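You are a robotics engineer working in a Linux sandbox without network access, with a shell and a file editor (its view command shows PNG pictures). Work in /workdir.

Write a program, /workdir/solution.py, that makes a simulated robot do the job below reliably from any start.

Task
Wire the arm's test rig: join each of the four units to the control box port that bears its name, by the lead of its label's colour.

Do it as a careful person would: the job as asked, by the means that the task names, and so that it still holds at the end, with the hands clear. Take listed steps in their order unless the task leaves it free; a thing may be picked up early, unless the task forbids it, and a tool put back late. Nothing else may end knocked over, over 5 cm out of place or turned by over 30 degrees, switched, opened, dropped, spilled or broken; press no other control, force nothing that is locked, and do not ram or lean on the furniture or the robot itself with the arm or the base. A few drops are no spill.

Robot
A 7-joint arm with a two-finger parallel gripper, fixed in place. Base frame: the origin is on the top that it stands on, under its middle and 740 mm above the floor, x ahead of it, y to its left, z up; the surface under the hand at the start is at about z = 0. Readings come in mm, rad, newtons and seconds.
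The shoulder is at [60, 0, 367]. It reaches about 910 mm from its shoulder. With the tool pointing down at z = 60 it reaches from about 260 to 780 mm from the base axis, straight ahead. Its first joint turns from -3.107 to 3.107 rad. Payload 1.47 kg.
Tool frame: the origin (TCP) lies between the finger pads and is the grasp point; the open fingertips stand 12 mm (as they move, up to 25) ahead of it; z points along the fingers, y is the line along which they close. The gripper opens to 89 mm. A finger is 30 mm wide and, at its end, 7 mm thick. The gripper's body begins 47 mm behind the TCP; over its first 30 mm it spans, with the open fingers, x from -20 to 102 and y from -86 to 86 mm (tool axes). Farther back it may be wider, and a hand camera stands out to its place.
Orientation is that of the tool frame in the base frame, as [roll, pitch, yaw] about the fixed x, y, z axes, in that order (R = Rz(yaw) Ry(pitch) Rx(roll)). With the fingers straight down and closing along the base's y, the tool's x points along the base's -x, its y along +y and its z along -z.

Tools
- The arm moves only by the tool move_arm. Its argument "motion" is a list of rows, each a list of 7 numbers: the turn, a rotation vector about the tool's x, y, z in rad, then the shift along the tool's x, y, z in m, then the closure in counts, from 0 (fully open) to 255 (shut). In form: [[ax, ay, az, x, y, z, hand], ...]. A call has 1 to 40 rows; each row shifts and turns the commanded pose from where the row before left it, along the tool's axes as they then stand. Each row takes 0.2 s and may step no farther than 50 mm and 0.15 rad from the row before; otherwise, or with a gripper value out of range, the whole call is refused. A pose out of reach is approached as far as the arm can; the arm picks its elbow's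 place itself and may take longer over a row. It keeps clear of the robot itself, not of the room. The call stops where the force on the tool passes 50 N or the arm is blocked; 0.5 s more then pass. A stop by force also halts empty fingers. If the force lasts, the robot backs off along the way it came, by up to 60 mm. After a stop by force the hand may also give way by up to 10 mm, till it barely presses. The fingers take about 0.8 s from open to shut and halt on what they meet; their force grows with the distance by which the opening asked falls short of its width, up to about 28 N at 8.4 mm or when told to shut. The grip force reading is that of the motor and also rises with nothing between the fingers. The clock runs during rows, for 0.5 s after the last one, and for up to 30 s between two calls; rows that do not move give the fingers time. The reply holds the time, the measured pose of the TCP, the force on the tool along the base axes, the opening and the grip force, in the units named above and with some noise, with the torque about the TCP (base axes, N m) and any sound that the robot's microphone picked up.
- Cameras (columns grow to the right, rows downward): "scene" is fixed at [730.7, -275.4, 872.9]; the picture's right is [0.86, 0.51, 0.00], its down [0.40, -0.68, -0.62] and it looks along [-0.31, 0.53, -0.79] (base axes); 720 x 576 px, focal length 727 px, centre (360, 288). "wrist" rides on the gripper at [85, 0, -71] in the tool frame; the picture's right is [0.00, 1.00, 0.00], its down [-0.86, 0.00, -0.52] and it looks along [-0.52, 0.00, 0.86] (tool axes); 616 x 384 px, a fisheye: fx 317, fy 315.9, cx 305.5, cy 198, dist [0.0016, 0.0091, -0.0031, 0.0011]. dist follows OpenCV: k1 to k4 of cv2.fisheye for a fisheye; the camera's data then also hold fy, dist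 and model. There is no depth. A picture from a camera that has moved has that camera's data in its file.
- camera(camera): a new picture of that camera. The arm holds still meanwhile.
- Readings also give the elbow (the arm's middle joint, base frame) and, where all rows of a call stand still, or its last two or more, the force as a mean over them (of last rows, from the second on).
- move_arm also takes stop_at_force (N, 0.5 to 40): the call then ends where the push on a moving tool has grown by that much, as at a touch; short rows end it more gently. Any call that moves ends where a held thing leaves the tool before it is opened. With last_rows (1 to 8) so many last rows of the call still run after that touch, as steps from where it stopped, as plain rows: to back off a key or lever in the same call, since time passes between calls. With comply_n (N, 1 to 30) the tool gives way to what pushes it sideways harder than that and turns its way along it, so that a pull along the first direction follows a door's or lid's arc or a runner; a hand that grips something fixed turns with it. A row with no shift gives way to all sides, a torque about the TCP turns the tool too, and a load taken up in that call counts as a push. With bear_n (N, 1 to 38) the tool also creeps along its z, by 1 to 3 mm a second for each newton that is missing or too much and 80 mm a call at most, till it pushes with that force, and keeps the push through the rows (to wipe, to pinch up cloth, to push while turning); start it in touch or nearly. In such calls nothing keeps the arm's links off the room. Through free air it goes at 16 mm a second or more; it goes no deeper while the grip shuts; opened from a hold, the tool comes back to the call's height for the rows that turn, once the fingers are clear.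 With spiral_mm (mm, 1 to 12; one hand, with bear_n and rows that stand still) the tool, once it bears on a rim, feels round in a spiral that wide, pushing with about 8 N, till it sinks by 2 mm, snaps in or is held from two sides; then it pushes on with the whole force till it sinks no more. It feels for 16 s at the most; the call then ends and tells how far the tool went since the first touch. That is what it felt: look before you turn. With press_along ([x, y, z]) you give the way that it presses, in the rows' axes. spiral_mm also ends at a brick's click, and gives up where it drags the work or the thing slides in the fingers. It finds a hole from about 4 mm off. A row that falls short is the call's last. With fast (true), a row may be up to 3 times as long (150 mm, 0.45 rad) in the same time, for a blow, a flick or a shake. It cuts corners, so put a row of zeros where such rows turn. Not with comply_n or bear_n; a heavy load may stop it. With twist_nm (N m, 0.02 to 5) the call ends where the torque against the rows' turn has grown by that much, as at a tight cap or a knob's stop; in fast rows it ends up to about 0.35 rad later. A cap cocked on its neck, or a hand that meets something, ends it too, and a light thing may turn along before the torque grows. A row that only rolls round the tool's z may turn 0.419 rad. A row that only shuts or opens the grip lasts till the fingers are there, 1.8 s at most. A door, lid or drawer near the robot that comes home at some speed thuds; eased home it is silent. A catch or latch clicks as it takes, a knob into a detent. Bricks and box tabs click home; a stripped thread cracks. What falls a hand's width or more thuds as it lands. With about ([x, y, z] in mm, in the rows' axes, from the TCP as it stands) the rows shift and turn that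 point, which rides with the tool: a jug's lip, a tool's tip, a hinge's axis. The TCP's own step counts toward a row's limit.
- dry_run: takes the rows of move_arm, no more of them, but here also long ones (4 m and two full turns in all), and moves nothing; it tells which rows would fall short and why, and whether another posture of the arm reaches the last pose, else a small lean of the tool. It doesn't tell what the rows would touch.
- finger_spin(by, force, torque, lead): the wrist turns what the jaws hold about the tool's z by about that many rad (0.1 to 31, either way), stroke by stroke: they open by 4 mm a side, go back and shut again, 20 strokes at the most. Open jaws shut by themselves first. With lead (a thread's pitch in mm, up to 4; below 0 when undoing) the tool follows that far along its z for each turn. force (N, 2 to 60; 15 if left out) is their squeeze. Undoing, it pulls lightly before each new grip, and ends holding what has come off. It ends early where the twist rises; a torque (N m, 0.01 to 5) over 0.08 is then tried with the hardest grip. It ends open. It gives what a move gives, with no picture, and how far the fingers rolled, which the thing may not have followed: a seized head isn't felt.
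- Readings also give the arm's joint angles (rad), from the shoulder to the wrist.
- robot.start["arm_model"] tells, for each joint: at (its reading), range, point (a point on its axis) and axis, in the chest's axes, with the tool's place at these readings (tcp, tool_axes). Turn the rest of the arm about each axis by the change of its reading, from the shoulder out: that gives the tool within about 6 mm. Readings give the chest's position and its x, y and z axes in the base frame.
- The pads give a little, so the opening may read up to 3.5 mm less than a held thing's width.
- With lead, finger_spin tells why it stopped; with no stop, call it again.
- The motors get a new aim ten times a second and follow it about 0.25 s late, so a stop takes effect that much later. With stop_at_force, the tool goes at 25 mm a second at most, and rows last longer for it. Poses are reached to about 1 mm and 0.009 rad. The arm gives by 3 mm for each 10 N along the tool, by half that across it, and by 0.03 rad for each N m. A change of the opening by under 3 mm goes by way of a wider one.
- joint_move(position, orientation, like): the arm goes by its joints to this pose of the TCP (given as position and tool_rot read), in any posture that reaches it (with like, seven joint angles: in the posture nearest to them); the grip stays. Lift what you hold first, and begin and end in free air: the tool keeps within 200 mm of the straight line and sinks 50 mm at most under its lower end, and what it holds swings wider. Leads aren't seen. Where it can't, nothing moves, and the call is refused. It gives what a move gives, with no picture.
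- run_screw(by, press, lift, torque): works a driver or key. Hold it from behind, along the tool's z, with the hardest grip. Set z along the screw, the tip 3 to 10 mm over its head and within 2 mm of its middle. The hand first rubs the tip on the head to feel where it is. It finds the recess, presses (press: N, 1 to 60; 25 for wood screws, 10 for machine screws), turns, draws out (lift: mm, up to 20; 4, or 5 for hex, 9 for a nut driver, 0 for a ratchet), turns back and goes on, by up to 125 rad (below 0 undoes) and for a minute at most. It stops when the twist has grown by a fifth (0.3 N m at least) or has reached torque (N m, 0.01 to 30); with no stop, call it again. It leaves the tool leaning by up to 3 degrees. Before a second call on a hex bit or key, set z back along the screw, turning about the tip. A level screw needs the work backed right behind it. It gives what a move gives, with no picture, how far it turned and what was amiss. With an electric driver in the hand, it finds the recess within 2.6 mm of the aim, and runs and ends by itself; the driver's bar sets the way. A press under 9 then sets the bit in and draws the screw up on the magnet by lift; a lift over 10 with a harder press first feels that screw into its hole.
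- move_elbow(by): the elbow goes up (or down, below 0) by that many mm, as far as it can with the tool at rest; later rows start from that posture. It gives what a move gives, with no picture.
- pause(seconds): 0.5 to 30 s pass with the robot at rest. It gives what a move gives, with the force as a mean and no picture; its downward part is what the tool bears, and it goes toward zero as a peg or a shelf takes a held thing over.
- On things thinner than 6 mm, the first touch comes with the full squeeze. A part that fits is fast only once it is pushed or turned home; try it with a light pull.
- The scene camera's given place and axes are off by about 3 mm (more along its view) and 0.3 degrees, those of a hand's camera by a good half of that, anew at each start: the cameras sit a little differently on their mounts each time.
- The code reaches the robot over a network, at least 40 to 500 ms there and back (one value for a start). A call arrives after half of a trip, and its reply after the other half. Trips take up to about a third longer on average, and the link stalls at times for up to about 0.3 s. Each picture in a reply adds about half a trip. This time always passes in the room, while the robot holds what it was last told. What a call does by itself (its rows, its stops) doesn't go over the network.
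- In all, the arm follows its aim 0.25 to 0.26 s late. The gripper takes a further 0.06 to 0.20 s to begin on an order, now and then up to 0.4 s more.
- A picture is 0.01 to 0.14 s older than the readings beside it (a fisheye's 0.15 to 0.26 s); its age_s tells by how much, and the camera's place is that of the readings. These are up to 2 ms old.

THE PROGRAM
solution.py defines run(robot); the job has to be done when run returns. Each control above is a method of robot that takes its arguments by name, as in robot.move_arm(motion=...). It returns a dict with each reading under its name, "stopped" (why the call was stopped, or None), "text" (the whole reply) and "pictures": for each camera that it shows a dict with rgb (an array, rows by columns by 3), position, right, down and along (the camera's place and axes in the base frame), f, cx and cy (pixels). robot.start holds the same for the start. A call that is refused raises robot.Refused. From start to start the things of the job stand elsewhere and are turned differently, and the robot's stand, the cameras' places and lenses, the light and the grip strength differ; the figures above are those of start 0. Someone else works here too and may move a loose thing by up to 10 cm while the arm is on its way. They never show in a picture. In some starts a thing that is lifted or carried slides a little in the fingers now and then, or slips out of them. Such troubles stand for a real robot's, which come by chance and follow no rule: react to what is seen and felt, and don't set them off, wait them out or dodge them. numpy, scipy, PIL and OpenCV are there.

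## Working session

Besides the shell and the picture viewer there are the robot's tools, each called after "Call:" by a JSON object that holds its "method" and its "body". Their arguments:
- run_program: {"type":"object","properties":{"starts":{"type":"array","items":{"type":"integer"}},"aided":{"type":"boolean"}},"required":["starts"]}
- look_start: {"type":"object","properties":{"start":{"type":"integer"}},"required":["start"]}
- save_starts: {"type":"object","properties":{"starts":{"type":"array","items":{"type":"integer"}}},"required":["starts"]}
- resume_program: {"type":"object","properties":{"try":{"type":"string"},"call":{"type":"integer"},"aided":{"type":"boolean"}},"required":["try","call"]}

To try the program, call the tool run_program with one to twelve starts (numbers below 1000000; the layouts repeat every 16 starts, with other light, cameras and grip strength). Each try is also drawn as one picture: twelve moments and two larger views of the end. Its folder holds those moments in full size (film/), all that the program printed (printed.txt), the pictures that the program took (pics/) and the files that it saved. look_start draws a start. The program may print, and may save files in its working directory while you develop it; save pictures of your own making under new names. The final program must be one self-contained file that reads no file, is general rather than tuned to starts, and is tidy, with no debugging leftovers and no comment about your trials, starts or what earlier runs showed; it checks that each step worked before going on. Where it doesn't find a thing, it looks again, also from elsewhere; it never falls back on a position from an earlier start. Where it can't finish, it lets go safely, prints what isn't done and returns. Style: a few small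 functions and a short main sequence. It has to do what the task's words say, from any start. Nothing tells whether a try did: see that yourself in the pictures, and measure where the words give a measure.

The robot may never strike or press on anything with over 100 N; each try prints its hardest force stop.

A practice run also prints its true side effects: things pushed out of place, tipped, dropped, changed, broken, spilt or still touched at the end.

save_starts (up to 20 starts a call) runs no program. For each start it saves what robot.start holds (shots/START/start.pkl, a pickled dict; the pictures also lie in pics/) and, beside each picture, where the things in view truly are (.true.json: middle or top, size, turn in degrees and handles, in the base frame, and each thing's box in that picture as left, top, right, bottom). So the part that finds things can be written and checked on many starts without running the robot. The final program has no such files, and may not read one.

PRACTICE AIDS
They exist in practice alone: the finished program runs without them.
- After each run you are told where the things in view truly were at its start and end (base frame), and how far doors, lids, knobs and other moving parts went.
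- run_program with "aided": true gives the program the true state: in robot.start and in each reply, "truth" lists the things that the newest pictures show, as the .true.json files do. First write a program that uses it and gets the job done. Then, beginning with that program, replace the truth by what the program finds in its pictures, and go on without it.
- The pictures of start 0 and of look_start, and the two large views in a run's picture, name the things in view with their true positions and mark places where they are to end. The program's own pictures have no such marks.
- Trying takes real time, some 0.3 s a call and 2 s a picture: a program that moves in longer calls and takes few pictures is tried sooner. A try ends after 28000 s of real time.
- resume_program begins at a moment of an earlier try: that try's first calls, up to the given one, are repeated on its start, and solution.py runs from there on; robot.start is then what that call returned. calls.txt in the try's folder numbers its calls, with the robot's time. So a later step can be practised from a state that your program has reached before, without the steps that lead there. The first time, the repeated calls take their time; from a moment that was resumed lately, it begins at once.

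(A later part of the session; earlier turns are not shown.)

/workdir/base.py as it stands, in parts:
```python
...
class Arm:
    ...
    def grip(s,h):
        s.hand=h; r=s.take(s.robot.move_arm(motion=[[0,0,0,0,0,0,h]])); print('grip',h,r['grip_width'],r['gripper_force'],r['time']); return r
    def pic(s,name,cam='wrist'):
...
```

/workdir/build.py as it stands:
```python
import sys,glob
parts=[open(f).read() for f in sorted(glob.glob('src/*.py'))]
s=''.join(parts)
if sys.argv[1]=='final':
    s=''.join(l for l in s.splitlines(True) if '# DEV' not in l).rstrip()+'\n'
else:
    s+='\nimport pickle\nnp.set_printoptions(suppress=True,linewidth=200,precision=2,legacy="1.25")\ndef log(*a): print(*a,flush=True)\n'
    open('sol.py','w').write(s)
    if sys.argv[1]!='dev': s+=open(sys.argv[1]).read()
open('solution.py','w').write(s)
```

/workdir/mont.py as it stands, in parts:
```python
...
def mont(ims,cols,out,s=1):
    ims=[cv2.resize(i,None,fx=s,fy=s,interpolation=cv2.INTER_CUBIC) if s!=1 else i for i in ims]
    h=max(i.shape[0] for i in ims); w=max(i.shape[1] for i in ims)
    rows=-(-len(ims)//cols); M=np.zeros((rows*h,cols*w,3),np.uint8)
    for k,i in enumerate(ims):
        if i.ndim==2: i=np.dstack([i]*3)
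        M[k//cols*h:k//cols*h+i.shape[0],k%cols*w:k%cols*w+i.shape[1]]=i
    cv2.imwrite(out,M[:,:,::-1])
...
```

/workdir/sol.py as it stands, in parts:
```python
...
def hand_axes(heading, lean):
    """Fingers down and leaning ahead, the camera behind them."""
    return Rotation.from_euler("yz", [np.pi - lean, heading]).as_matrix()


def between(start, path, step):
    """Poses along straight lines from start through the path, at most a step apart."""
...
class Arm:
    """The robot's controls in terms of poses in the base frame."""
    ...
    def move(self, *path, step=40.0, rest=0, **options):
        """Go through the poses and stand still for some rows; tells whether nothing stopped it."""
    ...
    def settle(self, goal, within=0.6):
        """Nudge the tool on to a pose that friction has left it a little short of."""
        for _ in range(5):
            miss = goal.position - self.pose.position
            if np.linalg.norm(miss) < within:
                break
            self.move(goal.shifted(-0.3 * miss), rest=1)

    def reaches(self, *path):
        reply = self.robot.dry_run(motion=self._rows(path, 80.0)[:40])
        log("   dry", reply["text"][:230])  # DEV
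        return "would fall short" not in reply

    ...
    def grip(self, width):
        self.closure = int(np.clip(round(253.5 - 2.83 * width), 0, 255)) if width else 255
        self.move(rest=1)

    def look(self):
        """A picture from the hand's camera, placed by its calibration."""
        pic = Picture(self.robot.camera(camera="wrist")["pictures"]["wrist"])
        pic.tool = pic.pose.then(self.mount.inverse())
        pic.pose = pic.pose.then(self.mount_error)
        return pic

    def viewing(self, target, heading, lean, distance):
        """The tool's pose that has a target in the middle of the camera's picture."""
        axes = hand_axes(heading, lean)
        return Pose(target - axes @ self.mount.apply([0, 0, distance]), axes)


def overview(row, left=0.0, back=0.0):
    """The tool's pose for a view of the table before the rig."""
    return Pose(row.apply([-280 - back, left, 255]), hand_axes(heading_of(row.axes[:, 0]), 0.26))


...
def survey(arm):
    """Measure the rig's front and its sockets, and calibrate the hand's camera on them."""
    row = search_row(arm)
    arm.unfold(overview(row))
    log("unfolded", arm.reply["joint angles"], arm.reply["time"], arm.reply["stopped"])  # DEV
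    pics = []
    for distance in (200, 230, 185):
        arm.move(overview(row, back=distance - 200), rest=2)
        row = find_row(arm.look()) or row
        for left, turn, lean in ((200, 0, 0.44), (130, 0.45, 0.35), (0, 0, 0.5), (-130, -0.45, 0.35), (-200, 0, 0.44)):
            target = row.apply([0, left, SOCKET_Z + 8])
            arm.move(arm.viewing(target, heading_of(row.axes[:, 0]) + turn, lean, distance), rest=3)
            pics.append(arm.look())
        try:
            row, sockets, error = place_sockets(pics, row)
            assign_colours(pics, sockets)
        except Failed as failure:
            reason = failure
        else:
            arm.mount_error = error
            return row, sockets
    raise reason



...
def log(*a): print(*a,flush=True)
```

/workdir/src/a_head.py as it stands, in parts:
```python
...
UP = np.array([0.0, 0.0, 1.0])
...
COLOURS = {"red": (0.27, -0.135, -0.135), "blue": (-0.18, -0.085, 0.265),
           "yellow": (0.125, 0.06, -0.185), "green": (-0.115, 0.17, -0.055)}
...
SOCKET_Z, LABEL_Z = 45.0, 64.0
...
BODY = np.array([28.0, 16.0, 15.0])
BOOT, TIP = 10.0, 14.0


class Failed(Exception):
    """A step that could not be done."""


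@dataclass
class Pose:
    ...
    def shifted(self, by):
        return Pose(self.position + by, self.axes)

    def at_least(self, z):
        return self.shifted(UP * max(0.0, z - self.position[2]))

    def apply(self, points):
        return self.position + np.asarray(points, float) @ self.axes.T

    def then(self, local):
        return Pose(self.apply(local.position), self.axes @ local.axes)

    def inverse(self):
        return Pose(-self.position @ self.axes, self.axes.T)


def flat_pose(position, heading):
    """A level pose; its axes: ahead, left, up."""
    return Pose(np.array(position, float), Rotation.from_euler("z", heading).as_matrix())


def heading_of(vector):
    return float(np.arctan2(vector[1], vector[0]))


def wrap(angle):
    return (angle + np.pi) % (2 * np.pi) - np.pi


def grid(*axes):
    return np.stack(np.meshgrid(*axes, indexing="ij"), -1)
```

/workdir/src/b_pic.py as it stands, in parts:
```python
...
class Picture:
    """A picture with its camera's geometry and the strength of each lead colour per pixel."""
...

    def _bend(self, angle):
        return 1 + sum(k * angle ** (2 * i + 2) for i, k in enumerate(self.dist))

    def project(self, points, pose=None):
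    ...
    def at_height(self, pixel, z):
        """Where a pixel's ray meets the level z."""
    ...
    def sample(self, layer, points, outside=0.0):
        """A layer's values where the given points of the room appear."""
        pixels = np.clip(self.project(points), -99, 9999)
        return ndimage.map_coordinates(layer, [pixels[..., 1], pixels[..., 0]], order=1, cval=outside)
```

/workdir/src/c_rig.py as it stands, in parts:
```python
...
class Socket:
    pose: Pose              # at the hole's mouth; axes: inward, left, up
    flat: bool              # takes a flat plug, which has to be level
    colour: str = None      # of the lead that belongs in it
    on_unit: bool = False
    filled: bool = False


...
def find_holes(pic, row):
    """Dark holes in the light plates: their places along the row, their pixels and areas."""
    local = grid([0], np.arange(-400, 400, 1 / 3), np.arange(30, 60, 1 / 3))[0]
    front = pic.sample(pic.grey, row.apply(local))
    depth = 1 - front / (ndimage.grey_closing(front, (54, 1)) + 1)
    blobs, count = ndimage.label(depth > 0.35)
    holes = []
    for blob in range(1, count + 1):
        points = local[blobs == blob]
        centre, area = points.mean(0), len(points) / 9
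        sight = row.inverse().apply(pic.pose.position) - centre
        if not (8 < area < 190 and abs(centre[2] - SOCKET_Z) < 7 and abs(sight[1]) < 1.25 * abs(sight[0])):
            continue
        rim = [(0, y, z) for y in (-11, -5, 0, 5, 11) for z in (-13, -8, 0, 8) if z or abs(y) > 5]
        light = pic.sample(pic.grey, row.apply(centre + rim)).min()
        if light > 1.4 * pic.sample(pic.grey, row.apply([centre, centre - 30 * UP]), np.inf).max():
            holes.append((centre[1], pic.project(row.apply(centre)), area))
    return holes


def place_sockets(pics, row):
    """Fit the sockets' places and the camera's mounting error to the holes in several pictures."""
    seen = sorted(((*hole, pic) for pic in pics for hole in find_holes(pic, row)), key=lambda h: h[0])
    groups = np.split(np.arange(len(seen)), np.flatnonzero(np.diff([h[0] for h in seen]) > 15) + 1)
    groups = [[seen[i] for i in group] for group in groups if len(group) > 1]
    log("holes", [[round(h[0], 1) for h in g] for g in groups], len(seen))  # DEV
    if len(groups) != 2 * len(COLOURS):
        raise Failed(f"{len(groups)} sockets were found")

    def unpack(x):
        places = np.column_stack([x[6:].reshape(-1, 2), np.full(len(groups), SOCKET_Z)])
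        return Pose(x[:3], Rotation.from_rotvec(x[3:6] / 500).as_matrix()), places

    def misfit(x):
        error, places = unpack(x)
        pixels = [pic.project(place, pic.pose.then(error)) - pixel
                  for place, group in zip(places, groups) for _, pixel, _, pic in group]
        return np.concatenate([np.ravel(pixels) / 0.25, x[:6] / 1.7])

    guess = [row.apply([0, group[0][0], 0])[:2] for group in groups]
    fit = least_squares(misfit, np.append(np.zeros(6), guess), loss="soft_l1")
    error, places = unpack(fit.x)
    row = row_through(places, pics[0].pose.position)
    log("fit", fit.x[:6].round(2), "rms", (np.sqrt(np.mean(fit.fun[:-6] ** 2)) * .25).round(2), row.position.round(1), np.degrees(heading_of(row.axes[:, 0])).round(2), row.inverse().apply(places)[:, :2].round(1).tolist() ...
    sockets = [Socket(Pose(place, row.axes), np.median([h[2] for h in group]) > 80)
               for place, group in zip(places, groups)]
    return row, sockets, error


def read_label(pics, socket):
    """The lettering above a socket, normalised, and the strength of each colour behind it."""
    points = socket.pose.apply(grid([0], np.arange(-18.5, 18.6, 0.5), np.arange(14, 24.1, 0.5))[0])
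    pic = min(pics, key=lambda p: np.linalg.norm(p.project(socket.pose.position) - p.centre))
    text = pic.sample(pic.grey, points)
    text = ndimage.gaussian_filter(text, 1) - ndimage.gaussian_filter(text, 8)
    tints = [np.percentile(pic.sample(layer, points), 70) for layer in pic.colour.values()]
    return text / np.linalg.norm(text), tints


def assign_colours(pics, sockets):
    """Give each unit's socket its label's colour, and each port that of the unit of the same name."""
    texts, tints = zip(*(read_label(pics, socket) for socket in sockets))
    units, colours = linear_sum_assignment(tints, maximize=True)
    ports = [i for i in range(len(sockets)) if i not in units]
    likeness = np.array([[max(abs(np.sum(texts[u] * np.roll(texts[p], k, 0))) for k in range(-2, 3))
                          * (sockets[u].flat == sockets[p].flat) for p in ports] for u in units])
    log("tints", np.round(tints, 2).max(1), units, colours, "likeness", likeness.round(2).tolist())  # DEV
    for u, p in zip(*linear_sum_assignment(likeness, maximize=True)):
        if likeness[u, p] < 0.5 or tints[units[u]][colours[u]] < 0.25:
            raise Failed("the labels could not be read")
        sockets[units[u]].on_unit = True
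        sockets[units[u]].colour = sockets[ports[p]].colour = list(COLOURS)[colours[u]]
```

View /workdir/v/a.png

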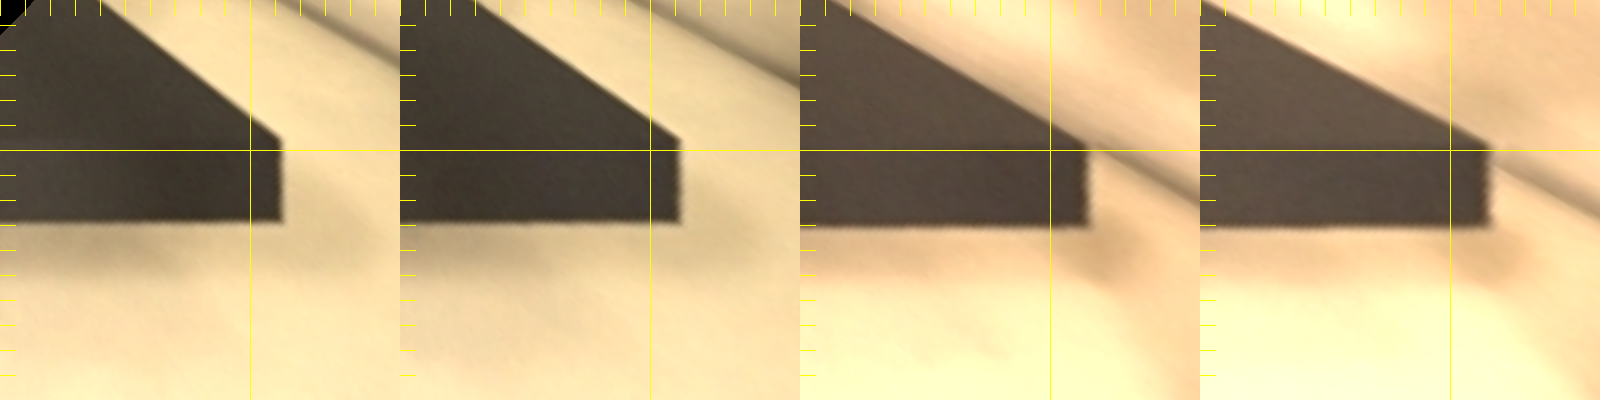

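```bash
cd /workdir; python3 - <<'E'
s=open('src/c_rig.py').read()
s=s.replace("np.arange(30, 60, 1 / 3)","np.arange(27, 63, 1 / 3)").replace("abs(centre[2] - SOCKET_Z) < 7","abs(centre[2] - SOCKET_Z) < 10")
i=s.index("def read_label"); j=s.index("def assign_colours")
s=s[:i]+'''def read_label(pics, socket):
    """The lettering above a socket, normalised, and the strength of each colour behind it."""
    points = socket.pose.apply(grid([0], np.arange(-18.5, 18.6, 0.5), np.arange(14, 24.1, 0.5))[0])
    pic = min(pics, key=lambda p: np.linalg.norm(p.project(points[37, -1]) - p.centre + [0, 60]))
    text = pic.sample(pic.grey, points).astype(float)
    text = ndimage.gaussian_filter(text, 1) - ndimage.gaussian_filter(text, 8)
    tints = [np.percentile(pic.sample(layer, points), 70) for layer in pic.colour.values()]
    return text / np.linalg.norm(text), tints


'''+s[j:]
s=s.replace("pic = min(pics, key=lambda p: np.linalg.norm(p.project(points[37, -1]) - p.centre + [0, 60]))","pic = max(pics, key=lambda p: np.ptp(p.project(points)[..., 0]) * (p.project(points)[..., 1].max() < FINGER_ROW))")
s=s.replace("    on_unit: bool = False\n","").replace("        sockets[units[u]].on_unit = True\n","")
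open('src/c_rig.py','w').write(s)
h=open('src/a_head.py').read()
h=h.replace('''BOOT, TIP = 10.0, 14.0
''','''BOOT, TIP = 10.0, 14.0
CABLE_SPAN = 350.0      # how far apart two places on a lead's ends may be taken

FINGER_ROW = 238        # the open fingers show below this row of the hand's picture
OPENING = 25.0          # of the fingers round a plug or a cable
LEANS = (0.26, 0.38)    # of the fingers toward the rig, which keeps the hand's body off the motors
''')
open('src/a_head.py','w').write(h)
E
cat > src/cc_plugs.py <<'E'
# ---------------------------------------------------------------- finding plugs and cables

@dataclass(eq=False)
class Plug:
    colour: str
    pose: Pose              # at the body's middle; axes: toward the tip, left, up

    @property
    def heading(self):
        return heading_of(self.pose.axes[:, 0])


def cone(*rings):
    """Points on rings, given as (place along a plug, radius)."""
    turn = np.linspace(0, 2 * np.pi, 12, endpoint=False)
    return np.array([(x, r * np.cos(t), r * np.sin(t)) for x, r in rings for t in turn])


PLUG_PARTS = (grid(*np.outer(BODY / 2, [-1, 1])).reshape(-1, 3),
              cone((-BODY[0] / 2, 3.7), (-BODY[0] / 2 - BOOT, 2.8)),
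              cone((-BODY[0] / 2 - BOOT, 2.0), (-BODY[0] / 2 - BOOT - 6, 2.0)))


def match_outline(pic, colour, poses, reach=0.0):
    """How well a plug's outline in each pose fits the colour (up to 1), and at what shift in pixels."""
    place = np.mean([pose.position for pose in poses], axis=0)
    centre = pic.project(place)
    zoom = 3 * np.linalg.norm(place - pic.pose.position) / pic.focal[0]
    half, spare = 110, int(3 * reach)

    def patch(layer):
        warp = np.column_stack([zoom * np.eye(2), half + spare - zoom * centre])
        return cv2.warpAffine(layer, warp, (2 * (half + spare) + 1,) * 2)

    own = patch(pic.colour[colour])
    level = max(0.25, 0.5 * np.percentile(own, 99))
    evidence = np.clip((own - level) / (0.4 * level), -1, 1).astype(np.float32)
    evidence[patch(pic.others(colour)) > 0.35] = 0
    results = []
    for pose in poses:
        shape = np.zeros((2 * half + 1,) * 2, np.uint8)
        for part in PLUG_PARTS:
            corners = (pic.project(pose.apply(part)) - centre) * zoom + half
            cv2.fillConvexPoly(shape, cv2.convexHull(np.int32(np.round(corners * 16))), 1, shift=4)
        template = np.float32(shape) * 2 - cv2.dilate(shape, cv2.getStructuringElement(cv2.MORPH_ELLIPSE, (19, 19)))
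        _, score, _, spot = cv2.minMaxLoc(cv2.matchTemplate(evidence, template, cv2.TM_CCORR))
        results.append((score / np.abs(template).sum(), (np.array(spot) - spare) / zoom))
    return results


def fit_plug(pic, colour, place):
    """The plug of a colour that lies near a place on the table, or None."""
    heading = 0.0
    for span, count, reach in ((np.pi, 36, 14), (0.2, 20, 4), (0.04, 8, 2)):
        headings = heading + np.linspace(-span, span, count + 1)
        results = match_outline(pic, colour, [flat_pose(place, h) for h in headings], reach)
        best = np.argmax([score for score, _ in results])
        (score, shift), heading = results[best], headings[best]
        place = pic.at_height(pic.project(place) + shift, BODY[2] / 2)
    log("      fit", colour, place[:2], round(np.degrees(wrap(heading)), 1), round(score, 2))  # DEV
    return Plug(colour, flat_pose(place, heading)) if score > 0.5 else None


def table_map(row):
    """Points 2 mm apart on the table before the rig, at a plug's height."""
    return row.apply(grid(np.arange(-460, 0, 2), np.arange(-460, 460, 2), [BODY[2] / 2])[:, :, 0])


def find_plugs(pic, row, colour, near=None):
    """The loose plugs of a colour in a picture; with near, only those within 30 mm of that place."""
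    points = table_map(row)
    solid = ndimage.gaussian_filter(pic.sample(pic.colour[colour], points), 2.5)
    peaks = (solid == ndimage.maximum_filter(solid, 11)) & (solid > max(0.3, 0.6 * solid.max()))
    if near is not None:
        peaks &= np.linalg.norm(points - near, axis=-1) < 30
    plugs = []
    for place in points[peaks][np.argsort(-solid[peaks])][:5]:
        plug = fit_plug(pic, colour, place)
        if plug and all(np.linalg.norm(plug.pose.position - p.pose.position) > 14 for p in plugs):
            plugs.append(plug)
    return plugs


def trace_cable(pic, plug):
    """Level poses every 8 mm along a plug's cable, each facing the plug."""
    place, heading = plug.pose.apply([-BODY[0] / 2 - BOOT, 0, -3]), plug.heading
    turns = np.linspace(-0.6, 0.6, 25)
    poses = []
    while len(poses) < 28:
        probes = [flat_pose(place, heading + t).apply(grid(-np.arange(4, 21, 2), [0], [0])) for t in turns]
        seen = pic.sample(pic.colour[plug.colour], probes).reshape(len(turns), -1).mean(1)
        best = np.argmax(seen - 0.1 * np.abs(turns))
        if seen[best] < 0.12:
            break
        heading += turns[best]
        place = flat_pose(place, heading).apply([-8, 0, 0])
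        poses.append(flat_pose(place, heading))
    return poses


def crowding(pics, colour, pose, top):
    """How much of other leads, or of its own loop, is where the fingers would come down round a pose."""
    local = grid(np.arange(-21, 16, 2), np.arange(-21, 22, 2), np.arange(2, top, 3)).reshape(-1, 3)
    points = pose.apply(local) - UP * pose.position[2]
    count = 0
    for name in COLOURS:
        taken = np.min([pic.sample(pic.colour[name], points) for pic in pics], axis=0) > 0.35
        count += np.sum(taken & ((name != colour) | (np.abs(local[:, 1]) > 12)))
    return count


def held_pose(pic, colour, expected):
    """A held plug's pose in the tool's frame, near the expected one; None if it is not there."""
    moves = grid(np.arange(-4, 4.1, 1), np.arange(-4, 4.1, 0.5)).reshape(-1, 2)
    poses = [expected.then(Pose(np.array([ahead, 0, up]), np.eye(3))) for ahead, up in moves]
    results = match_outline(pic, colour, [pic.tool.then(pose) for pose in poses])
    scores = np.array([score for score, _ in results])
    best = np.argmax(scores - 0.002 * np.sum(moves ** 2, axis=1))
    log("      held", moves[best], round(scores[best], 3), "at0", round(scores[len(scores) // 2], 3), "free", moves[np.argmax(scores)], round(scores.max(), 3), match_outline(pic, colour, [pic.tool.then(expected)], 6), expected.position)  # DEV
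    return poses[best] if scores[best] > 0.7 and np.abs(moves[best]).max() < 2.5 else None


def seating_gap(pic, socket):
    """How far the plug in a socket stands out from being home; None if there is none."""
    gaps = np.arange(-3, TIP, 0.5)
    poses = [socket.pose.then(flat_pose([-BODY[0] / 2 - gap, 0, 0], 0)) for gap in gaps]
    scores = [score for score, _ in match_outline(pic, socket.colour, poses)]
    log("      seat", socket.colour, gaps[np.argmax(scores)], round(max(scores), 2))  # DEV
    return gaps[np.argmax(scores)] if max(scores) > 0.5 else None


E
python3 - <<'E'
p=open('/workdir/src/b_pic.py').read()
p=p.replace('''    def _bend(''','''    def others(self, colour):
        return np.max([layer for name, layer in self.colour.items() if name != colour], axis=0)

    def _bend(''')
open('/workdir/src/b_pic.py','w').write(p)
E
cat > src/dd_bench.py <<'E'
# ---------------------------------------------------------------- room for the hand

def box_points(low, high):
    return grid(*(np.linspace(a, b, int((b - a) / 14) + 2) for a, b in zip(low, high))).reshape(-1, 3)


# The nearly shut hand in the tool's frame: fingers, knuckles, body, block, camera, wrist.
HAND = np.vstack([box_points(*box) for box in (
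    ((-15, -26, -25), (15, 26, 23)), ((-8, -58, -55), (8, 58, -37)), ((-25, -50, -90), (25, 50, -47)),
    ((-33, -50, -150), (33, 50, -90)), ((-57, -20, -125), (-30, 20, -84)), ((78, -13, -100), (110, 13, -67)),
    ((-42, -42, -290), (42, 42, -150)))])
STAND = (np.array([-140.0, -130.0, 70.0]), np.array([140.0, 215.0, 103.0]))


class Bench:
    """The rig with its sockets, and what the hand has to keep clear of."""

    def __init__(self, row, sockets):
        self.row, self.sockets = row, sockets
        self.inward, self.heading = row.axes[:, 0], heading_of(row.axes[:, 0])
        lefts = [self.left_of(socket) for socket in sockets]
        end = max(lefts)
        tall = [((9, left - 25, 0), (62, left + 25, 160)) for left in lefts[:2] + lefts[-2:]]
        bounds = [((140, -2e3, 0), (2e3, 2e3, 2e3)), ((-2e3, end + 175, 0), (2e3, 2e3, 2e3)),
                  ((-2e3, -2e3, 0), (2e3, -end - 175, 2e3))]
        self.blocks = np.array([((0, -end - 31, 0), (85, end + 31, 89))] + tall + bounds)

    def left_of(self, thing):
        return self.row.inverse().apply(thing.pose.position)[1]

    def clearance(self, pose):
        points = pose.apply(HAND)
        local = self.row.inverse().apply(points)
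        boxes = [(points, *STAND)] + [(local, low, high) for low, high in self.blocks]
        return min(np.linalg.norm(p - np.clip(p, low, high), axis=1).min() for p, low, high in boxes)

    def is_clear(self, start, *path, margin=4.0):
        margin = min(margin, self.clearance(start) - 1)
        return all(self.clearance(pose) > margin for pose in between(start, path, 15.0)[1:])

    def route(self, start, goal, height, margin=4.0):
        """A clear way from start to goal: up, across and down, if need be higher or round by the front."""
        for rise, back in ((0, 0), (0, 40), (25, 40), (50, 40), (50, 90), (120, 40)):
            out = [pose.at_least(height + rise) for pose in (start, goal)]
            wide = [pose.shifted(-back * self.inward) for pose in out] if back else []
            path = [out[0], *wide, out[1], goal]
            if self.is_clear(start, *path, margin=margin):
                return path
        return None


E
cat > src/f_act.py <<'E'
# ---------------------------------------------------------------- handling the leads

def travel(arm, bench, goal, height=110.0, margin=4.0, **options):
    path = bench.route(arm.pose, goal, height, margin)
    if path is None or not arm.move(*path, rest=2, **options):
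        raise Failed("the hand's way was blocked")


def grasp_pose(pose, lean, behind):
    """The tool's pose with its fingertips just on the table, a little behind a level pose."""
    position = pose.apply([-behind, 0, 0])
    position[2] = 24.5 * np.cos(lean) + 15 * np.sin(lean)
    return Pose(position, hand_axes(heading_of(pose.axes[:, 0]), lean))


def can_grasp(arm, bench, grasp):
    """Whether the hand has room and reach to come down to a pose."""
    turn = wrap(heading_of(grasp.axes[:, 0]) + np.pi - bench.heading)
    if not -1.4 < turn < 2.0 or not bench.is_clear(grasp.shifted(200 * UP), grasp):
        return False
    path = bench.clearance(grasp) > 4 and bench.route(arm.pose, grasp, 160)
    return bool(path) and arm.reaches(*path)


def plug_grasp(plug, lean):
    return grasp_pose(plug.pose, lean, 4 + 27 * np.sin(lean))


def pinch(arm, grasp):
    """Come down to the table round a thing and shut the fingers; tells whether they got down."""
    arm.move(grasp.shifted(20 * UP), rest=1)
    arm.settle(grasp.shifted(20 * UP), 0.8)
    arm.move(grasp.shifted(-3 * UP), step=3.0, stop_at_force=3.5)
    log("   down", arm.pose.position - grasp.position, arm.reply["force"])  # DEV
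    if arm.pose.position[2] > grasp.position[2] + 2.5:
        return False
    arm.grip(0)
    log("   shut", arm.width, arm.reply["gripper_force"], arm.reply["force"])  # DEV
    return True


def let_go(arm):
    arm.grip(OPENING)
    arm.move(arm.pose.shifted(45 * UP))


def pick_up(arm, bench, plug, lean):
    """Look closely at a plug and take it; gives its pose in the tool's frame, or None if it is not free."""
    pics = []
    for height in (125, 45):
        travel(arm, bench, plug_grasp(plug, lean).shifted(height * UP))
        pics.append(arm.look())
        found = find_plugs(pics[-1], bench.row, plug.colour, near=plug.pose.position)
        if not found or abs(wrap(found[0].heading - plug.heading)) > 0.5:
            raise Failed(f"the {plug.colour} plug is not where it was")
        plug.pose = found[0].pose
    grasp = plug_grasp(plug, lean)
    log("   crowding", crowding(pics, plug.colour, plug.pose, 45), crowding(pics, plug.colour, plug.pose, 20))  # DEV
    if crowding(pics, plug.colour, plug.pose, 45) > 8 or not bench.is_clear(arm.pose, grasp, margin=2):
        return None
    if not pinch(arm, grasp) or abs(arm.width - BODY[1]) > 2:
        let_go(arm)
        return None
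    held = arm.pose.inverse().apply(plug.pose.position) * [1, 0, 1]
    return Pose(held, hand_axes(0, lean).T)


def room_map(pic, bench, colour):
    """A function that gives a place's distance from the other leads."""
    points = table_map(bench.row)
    distance = 2 * ndimage.distance_transform_edt(pic.sample(pic.others(colour), points) < 0.3)

    def room(place):
        index = (bench.row.inverse().apply(place)[:2] + 460) / 2
        return ndimage.map_coordinates(distance, index[:, None], order=0)[0]
    return room


def resting_merit(arm, bench, room, pose):
    """How good a level pose is for a plug to lie in: free of leads, in easy reach, facing the rig."""
    inward, left, _ = bench.row.inverse().apply(pose.position)
    radius = np.linalg.norm((pose.position - arm.shoulder)[:2])
    turn = abs(wrap(heading_of(pose.axes[:, 0]) - bench.heading - 0.2))
    if not (-330 < inward < -70 and -290 < left < 220 and 210 < radius < 680):
        return -np.inf
    return min(room(pose.apply([-3, 0, 0])), 40) - 18 * max(0.0, turn - 0.4) - 0.3 * max(0.0, inward + 120)


def within_slack(bench, colour, place, used=0.0):
    return all(np.linalg.norm(place - s.pose.apply([-40, 0, 0])) < CABLE_SPAN - used
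               for s in bench.sockets if s.filled and s.colour == colour)


def tow_plans(arm, bench, pic, plug):
    """Ways to draw a plug into the open by its cable, best first: (merit, hold, end of the pull)."""
    room = room_map(pic, bench, plug.colour)
    plans = []
    for i, hold in list(enumerate(trace_cable(pic, plug)))[2::2]:
        if crowding([pic], plug.colour, hold, 6) > 3:
            continue
        link = plug.pose.position - hold.position
        length = np.linalg.norm(link)
        for swing, distance in grid(np.arange(-1.6, 1.7, 0.2), np.arange(50, 200, 25)).reshape(-1, 2):
            end = flat_pose(hold.position, heading_of(link) - swing).apply([-distance, 0, 0])
            lag = 2 * np.arctan(np.tan(swing / 2) * np.exp(-distance / length))
            end = flat_pose(end, heading_of(link) - swing + lag)
            merit = resting_merit(arm, bench, room, end.then(flat_pose([length, 0, 0], 0)))
            if merit > -np.inf and within_slack(bench, plug.colour, end.position, 8 * i) \
                    and bench.row.inverse().apply(end.position)[0] > -400:
                plans.append((merit - 0.05 * distance - 0.06 * abs(length - 65), hold, end))
    return sorted(plans, key=lambda plan: -plan[0])


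def tow(arm, bench, plug):
    """Draw a plug that is covered, hemmed in or out of reach into the open by its cable."""
    target = bench.row.inverse().apply(plug.pose.apply([-70, 0, 0]))
    target = bench.row.apply([min(target[0], -120), np.clip(target[1], -200, 170), 0])
    travel(arm, bench, arm.viewing(target, bench.heading, 0.0, 290))
    pic = arm.look()
    found = find_plugs(pic, bench.row, plug.colour, near=plug.pose.position)
    refused = []
    for merit, hold, end in tow_plans(arm, bench, pic, found[0] if found else plug)[:600]:
        facing = abs(wrap(heading_of(hold.axes[:, 0]) - bench.heading - 0.5)) < np.pi / 2
        turn = flat_pose([0, 0, 0], 0 if facing else np.pi)
        grasp, drop = (grasp_pose(pose.then(turn), 0.1, 0) for pose in (hold, end))
        path = [grasp.shifted(8 * UP), drop.shifted(8 * UP), drop.shifted(2 * UP)]
        if any(hold is h for h in refused) or not bench.is_clear(grasp, *path):
            continue
        if not can_grasp(arm, bench, grasp) or not arm.reaches(grasp.at_least(160), *path):
            refused.append(hold)
            continue
        log("   tow", plug.colour, round(merit), hold.position, round(np.degrees(heading_of(hold.axes[:, 0]))), end.position, round(np.degrees(heading_of(end.axes[:, 0]))))  # DEV
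        travel(arm, bench, grasp.shifted(45 * UP))
        if pinch(arm, grasp) and 0.5 < arm.width < 6:
            arm.move(*path, step=10.0, stop_at_force=7)
        let_go(arm)
        return
    raise Failed(f"the {plug.colour} lead could not be drawn into the open")


def put_down(arm, bench, view, colour, lean):
    """Lay the held plug on a free part of the table."""
    room = room_map(view, bench, colour)
    spots = [flat_pose(place, bench.heading) for place in table_map(bench.row)[::6, ::6].reshape(-1, 3)
             if np.linalg.norm(place - arm.pose.position) < 200 and within_slack(bench, colour, place)]
    spot = max(spots, key=lambda s: resting_merit(arm, bench, room, s)
               - 0.06 * np.linalg.norm(s.position - arm.pose.position))
    goal = plug_grasp(Plug(colour, spot), lean)
    travel(arm, bench, goal.shifted(22 * UP), 90, step=20.0)
    arm.move(goal.shifted(UP), step=4.0, stop_at_force=3.5)
    let_go(arm)


def insert(arm, bench, socket, held):
    """Carry the held plug to its socket and push it home; tells whether it went in."""
    def tool_at(gap, left=0.0, up=0.0):
        return socket.pose.then(flat_pose([-BODY[0] / 2 - gap, left, up], 0)).then(held.inverse())

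    travel(arm, bench, tool_at(TIP + 8), 92, margin=0.0, step=20.0)
    for left, up in ((0, 0), (0, 2), (0, -2), (2, 0), (-2, 0)):
        held = held_pose(arm.look(), socket.colour, held) if arm.width > 10 else None
        if held is None:
            return False
        arm.move(tool_at(TIP + 4, left, up), rest=1)
        arm.settle(tool_at(TIP + 4, left, up))
        log("   aim", (arm.pose.position - tool_at(0).position) @ bench.row.axes)  # DEV
        arm.move(tool_at(-18, left, up), step=2.0, stop_at_force=17)
        gap = (tool_at(0).position - arm.pose.position) @ bench.inward
        log("   pushed", round(gap, 1), arm.reply.get("heard"), (arm.pose.position - tool_at(0).position) @ bench.row.axes, arm.reply["force"], arm.width, arm.reply["time"])  # DEV
        if 1.5 < gap < 8 and not arm.reply.get("heard"):
            arm.move(tool_at(-25, left, up), step=2.0, stop_at_force=27)
            gap = (tool_at(0).position - arm.pose.position) @ bench.inward
            log("   pushed more", round(gap, 1), arm.reply.get("heard"))  # DEV
        if gap < 1.5 or "snap" in arm.reply.get("heard", ""):
            return True
        arm.move(tool_at(TIP + 8), step=10.0, rest=2)
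    return False


def plug_in(arm, bench, view, plug, socket):
    """Try to bring a plug into a socket; tells whether the plug was free to be taken."""
    lean = next((lean for lean in LEANS if can_grasp(arm, bench, plug_grasp(plug, lean))), None)
    held = lean and pick_up(arm, bench, plug, lean)
    if not held:
        return False
    if insert(arm, bench, socket, held):
        arm.grip(OPENING - 2)
        arm.move(arm.pose.shifted(30 * UP - 4 * bench.inward), arm.pose.shifted(50 * UP - 30 * bench.inward), rest=2)
        gap = seating_gap(arm.look(), socket)
        socket.filled = gap is not None and gap < 2.5
    elif arm.width > 10:
        put_down(arm, bench, view, plug.colour, lean)
    arm.grip(OPENING)
    return True


def pair_up(bench, view, colour):
    """The loose plugs of a lead with their sockets, left with left, the one that leads the way first."""
    sockets = sorted((s for s in bench.sockets if s.colour == colour and not s.filled), key=bench.left_of)
    plugs = sorted(find_plugs(view, bench.row, colour)[:len(sockets)], key=bench.left_of) if sockets else []
    if len(plugs) < len(sockets):
        return [(plug, min(sockets, key=lambda s: abs(bench.left_of(s) - bench.left_of(plug)))) for plug in plugs]
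    leftward = sum(map(bench.left_of, sockets)) > sum(map(bench.left_of, plugs))
    return list(zip(plugs, sockets))[::-1 if leftward else 1]


def next_step(arm, bench, viewpoint, stubborn):
    """Look over the table and plug in one plug; if none is free, draw one into the open."""
    travel(arm, bench, overview(bench.row, *viewpoint))
    view = arm.look()
    jobs = [job for colour in COLOURS for job in pair_up(bench, view, colour)]
    begun = {s.colour for s in bench.sockets if s.filled}
    jobs.sort(key=lambda job: (crowding([view], job[0].colour, job[0].pose, 3) > 25, job[0].colour not in begun))
    log("step", arm.reply["time"], [(p.colour, p.pose.position[:2].round().tolist(), round(np.degrees(p.heading)), crowding([view], p.colour, p.pose, 3), round(bench.left_of(s))) for p, s in jobs])  # DEV
    if not jobs:
        raise Failed("no loose plug was found")
    for plug, socket in jobs:
        log("  try", plug.colour, plug.pose.position[:2])  # DEV
        if plug_in(arm, bench, view, plug, socket):
            return
    tow(arm, bench, jobs[stubborn % len(jobs)][0])


def run(robot):
    arm = Arm(robot)
    bench = Bench(*survey(arm))
    arm.grip(OPENING)
    troubles = 0
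    for _ in range(30):
        if all(socket.filled for socket in bench.sockets):
            break
        try:
            next_step(arm, bench, ((0, 0), (120, 0), (-120, 0), (0, 70))[troubles % 4], troubles)
        except Failed as failure:
            log("FAILED", failure)  # DEV
            troubles += 1
            let_go(arm)
    travel(arm, bench, overview(bench.row))
    arm.look()
    print("filled", sum(s.filled for s in bench.sockets), arm.reply["time"])
E
python3 - <<'E'
s=open('/workdir/src/e_survey.py').read()
s=s.replace("""        arm.move(overview(row, back=distance - 200), rest=2)
""","""        arm.move(arm.viewing(row.apply([0, 0, LABEL_Z]), heading_of(row.axes[:, 0]), 0.38, distance + 170), rest=2)
""").replace("            return row, sockets\n","            return row, sockets\n")
open('/workdir/src/e_survey.py','w').write(s)
E
ls src; python3 build.py dev; cat > t4.py <<'E'
from sol import *; from dv import *; import time
P=pics('007_start13'); row=flat_pose([448.2,334.4,0],np.pi/2); p=Picture(P[list(P)[-1]]); err=[.41,-.18,-3.22,.19,-1.22,.48]
p.pose=p.pose.then(Pose(np.array(err[:3]),Rotation.from_rotvec(np.array(err[3:])/500).as_matrix()))
t=time.time(); im=cv2.resize(P[list(P)[-1]]['rgb'],None,fx=2,fy=2)
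for c in COLOURS:
    for pl in find_plugs(p,row,c):
        tr=trace_cable(p,pl); print(len(tr),crowding([p],c,pl.pose,3))
        for q in tr: cv2.circle(im,tuple(np.int32(p.project(q.position)*2+.5)),2,(255,255,255),-1)
print(time.time()-t, len(HAND)); mont([im],1,'v/a.png')
E
python3 t4.py
```

```text
a_head.py
b_pic.py
c_rig.py
cc_plugs.py
d_arm.py
dd_bench.py
e_survey.py
f_act.py
      fit red [321.45 220.73] 79.4 0.76
      fit red [409.71 201.01] 77.1 0.78
28 18
28 29
      fit blue [191.75 220.83] -48.3 0.71
      fit blue [265.5  273.22] 121.7 0.71
1 0
28 0
      fit yellow [782.78 259.84] 84.0 0.73
      fit yellow [692.66 260.79] 86.6 0.74
28 47
28 29
      fit green [508.42 284.95] -90.6 0.66
      fit green [419.64 273.05] 97.1 0.71
1 0
28 0
3.542842388153076 1603
```

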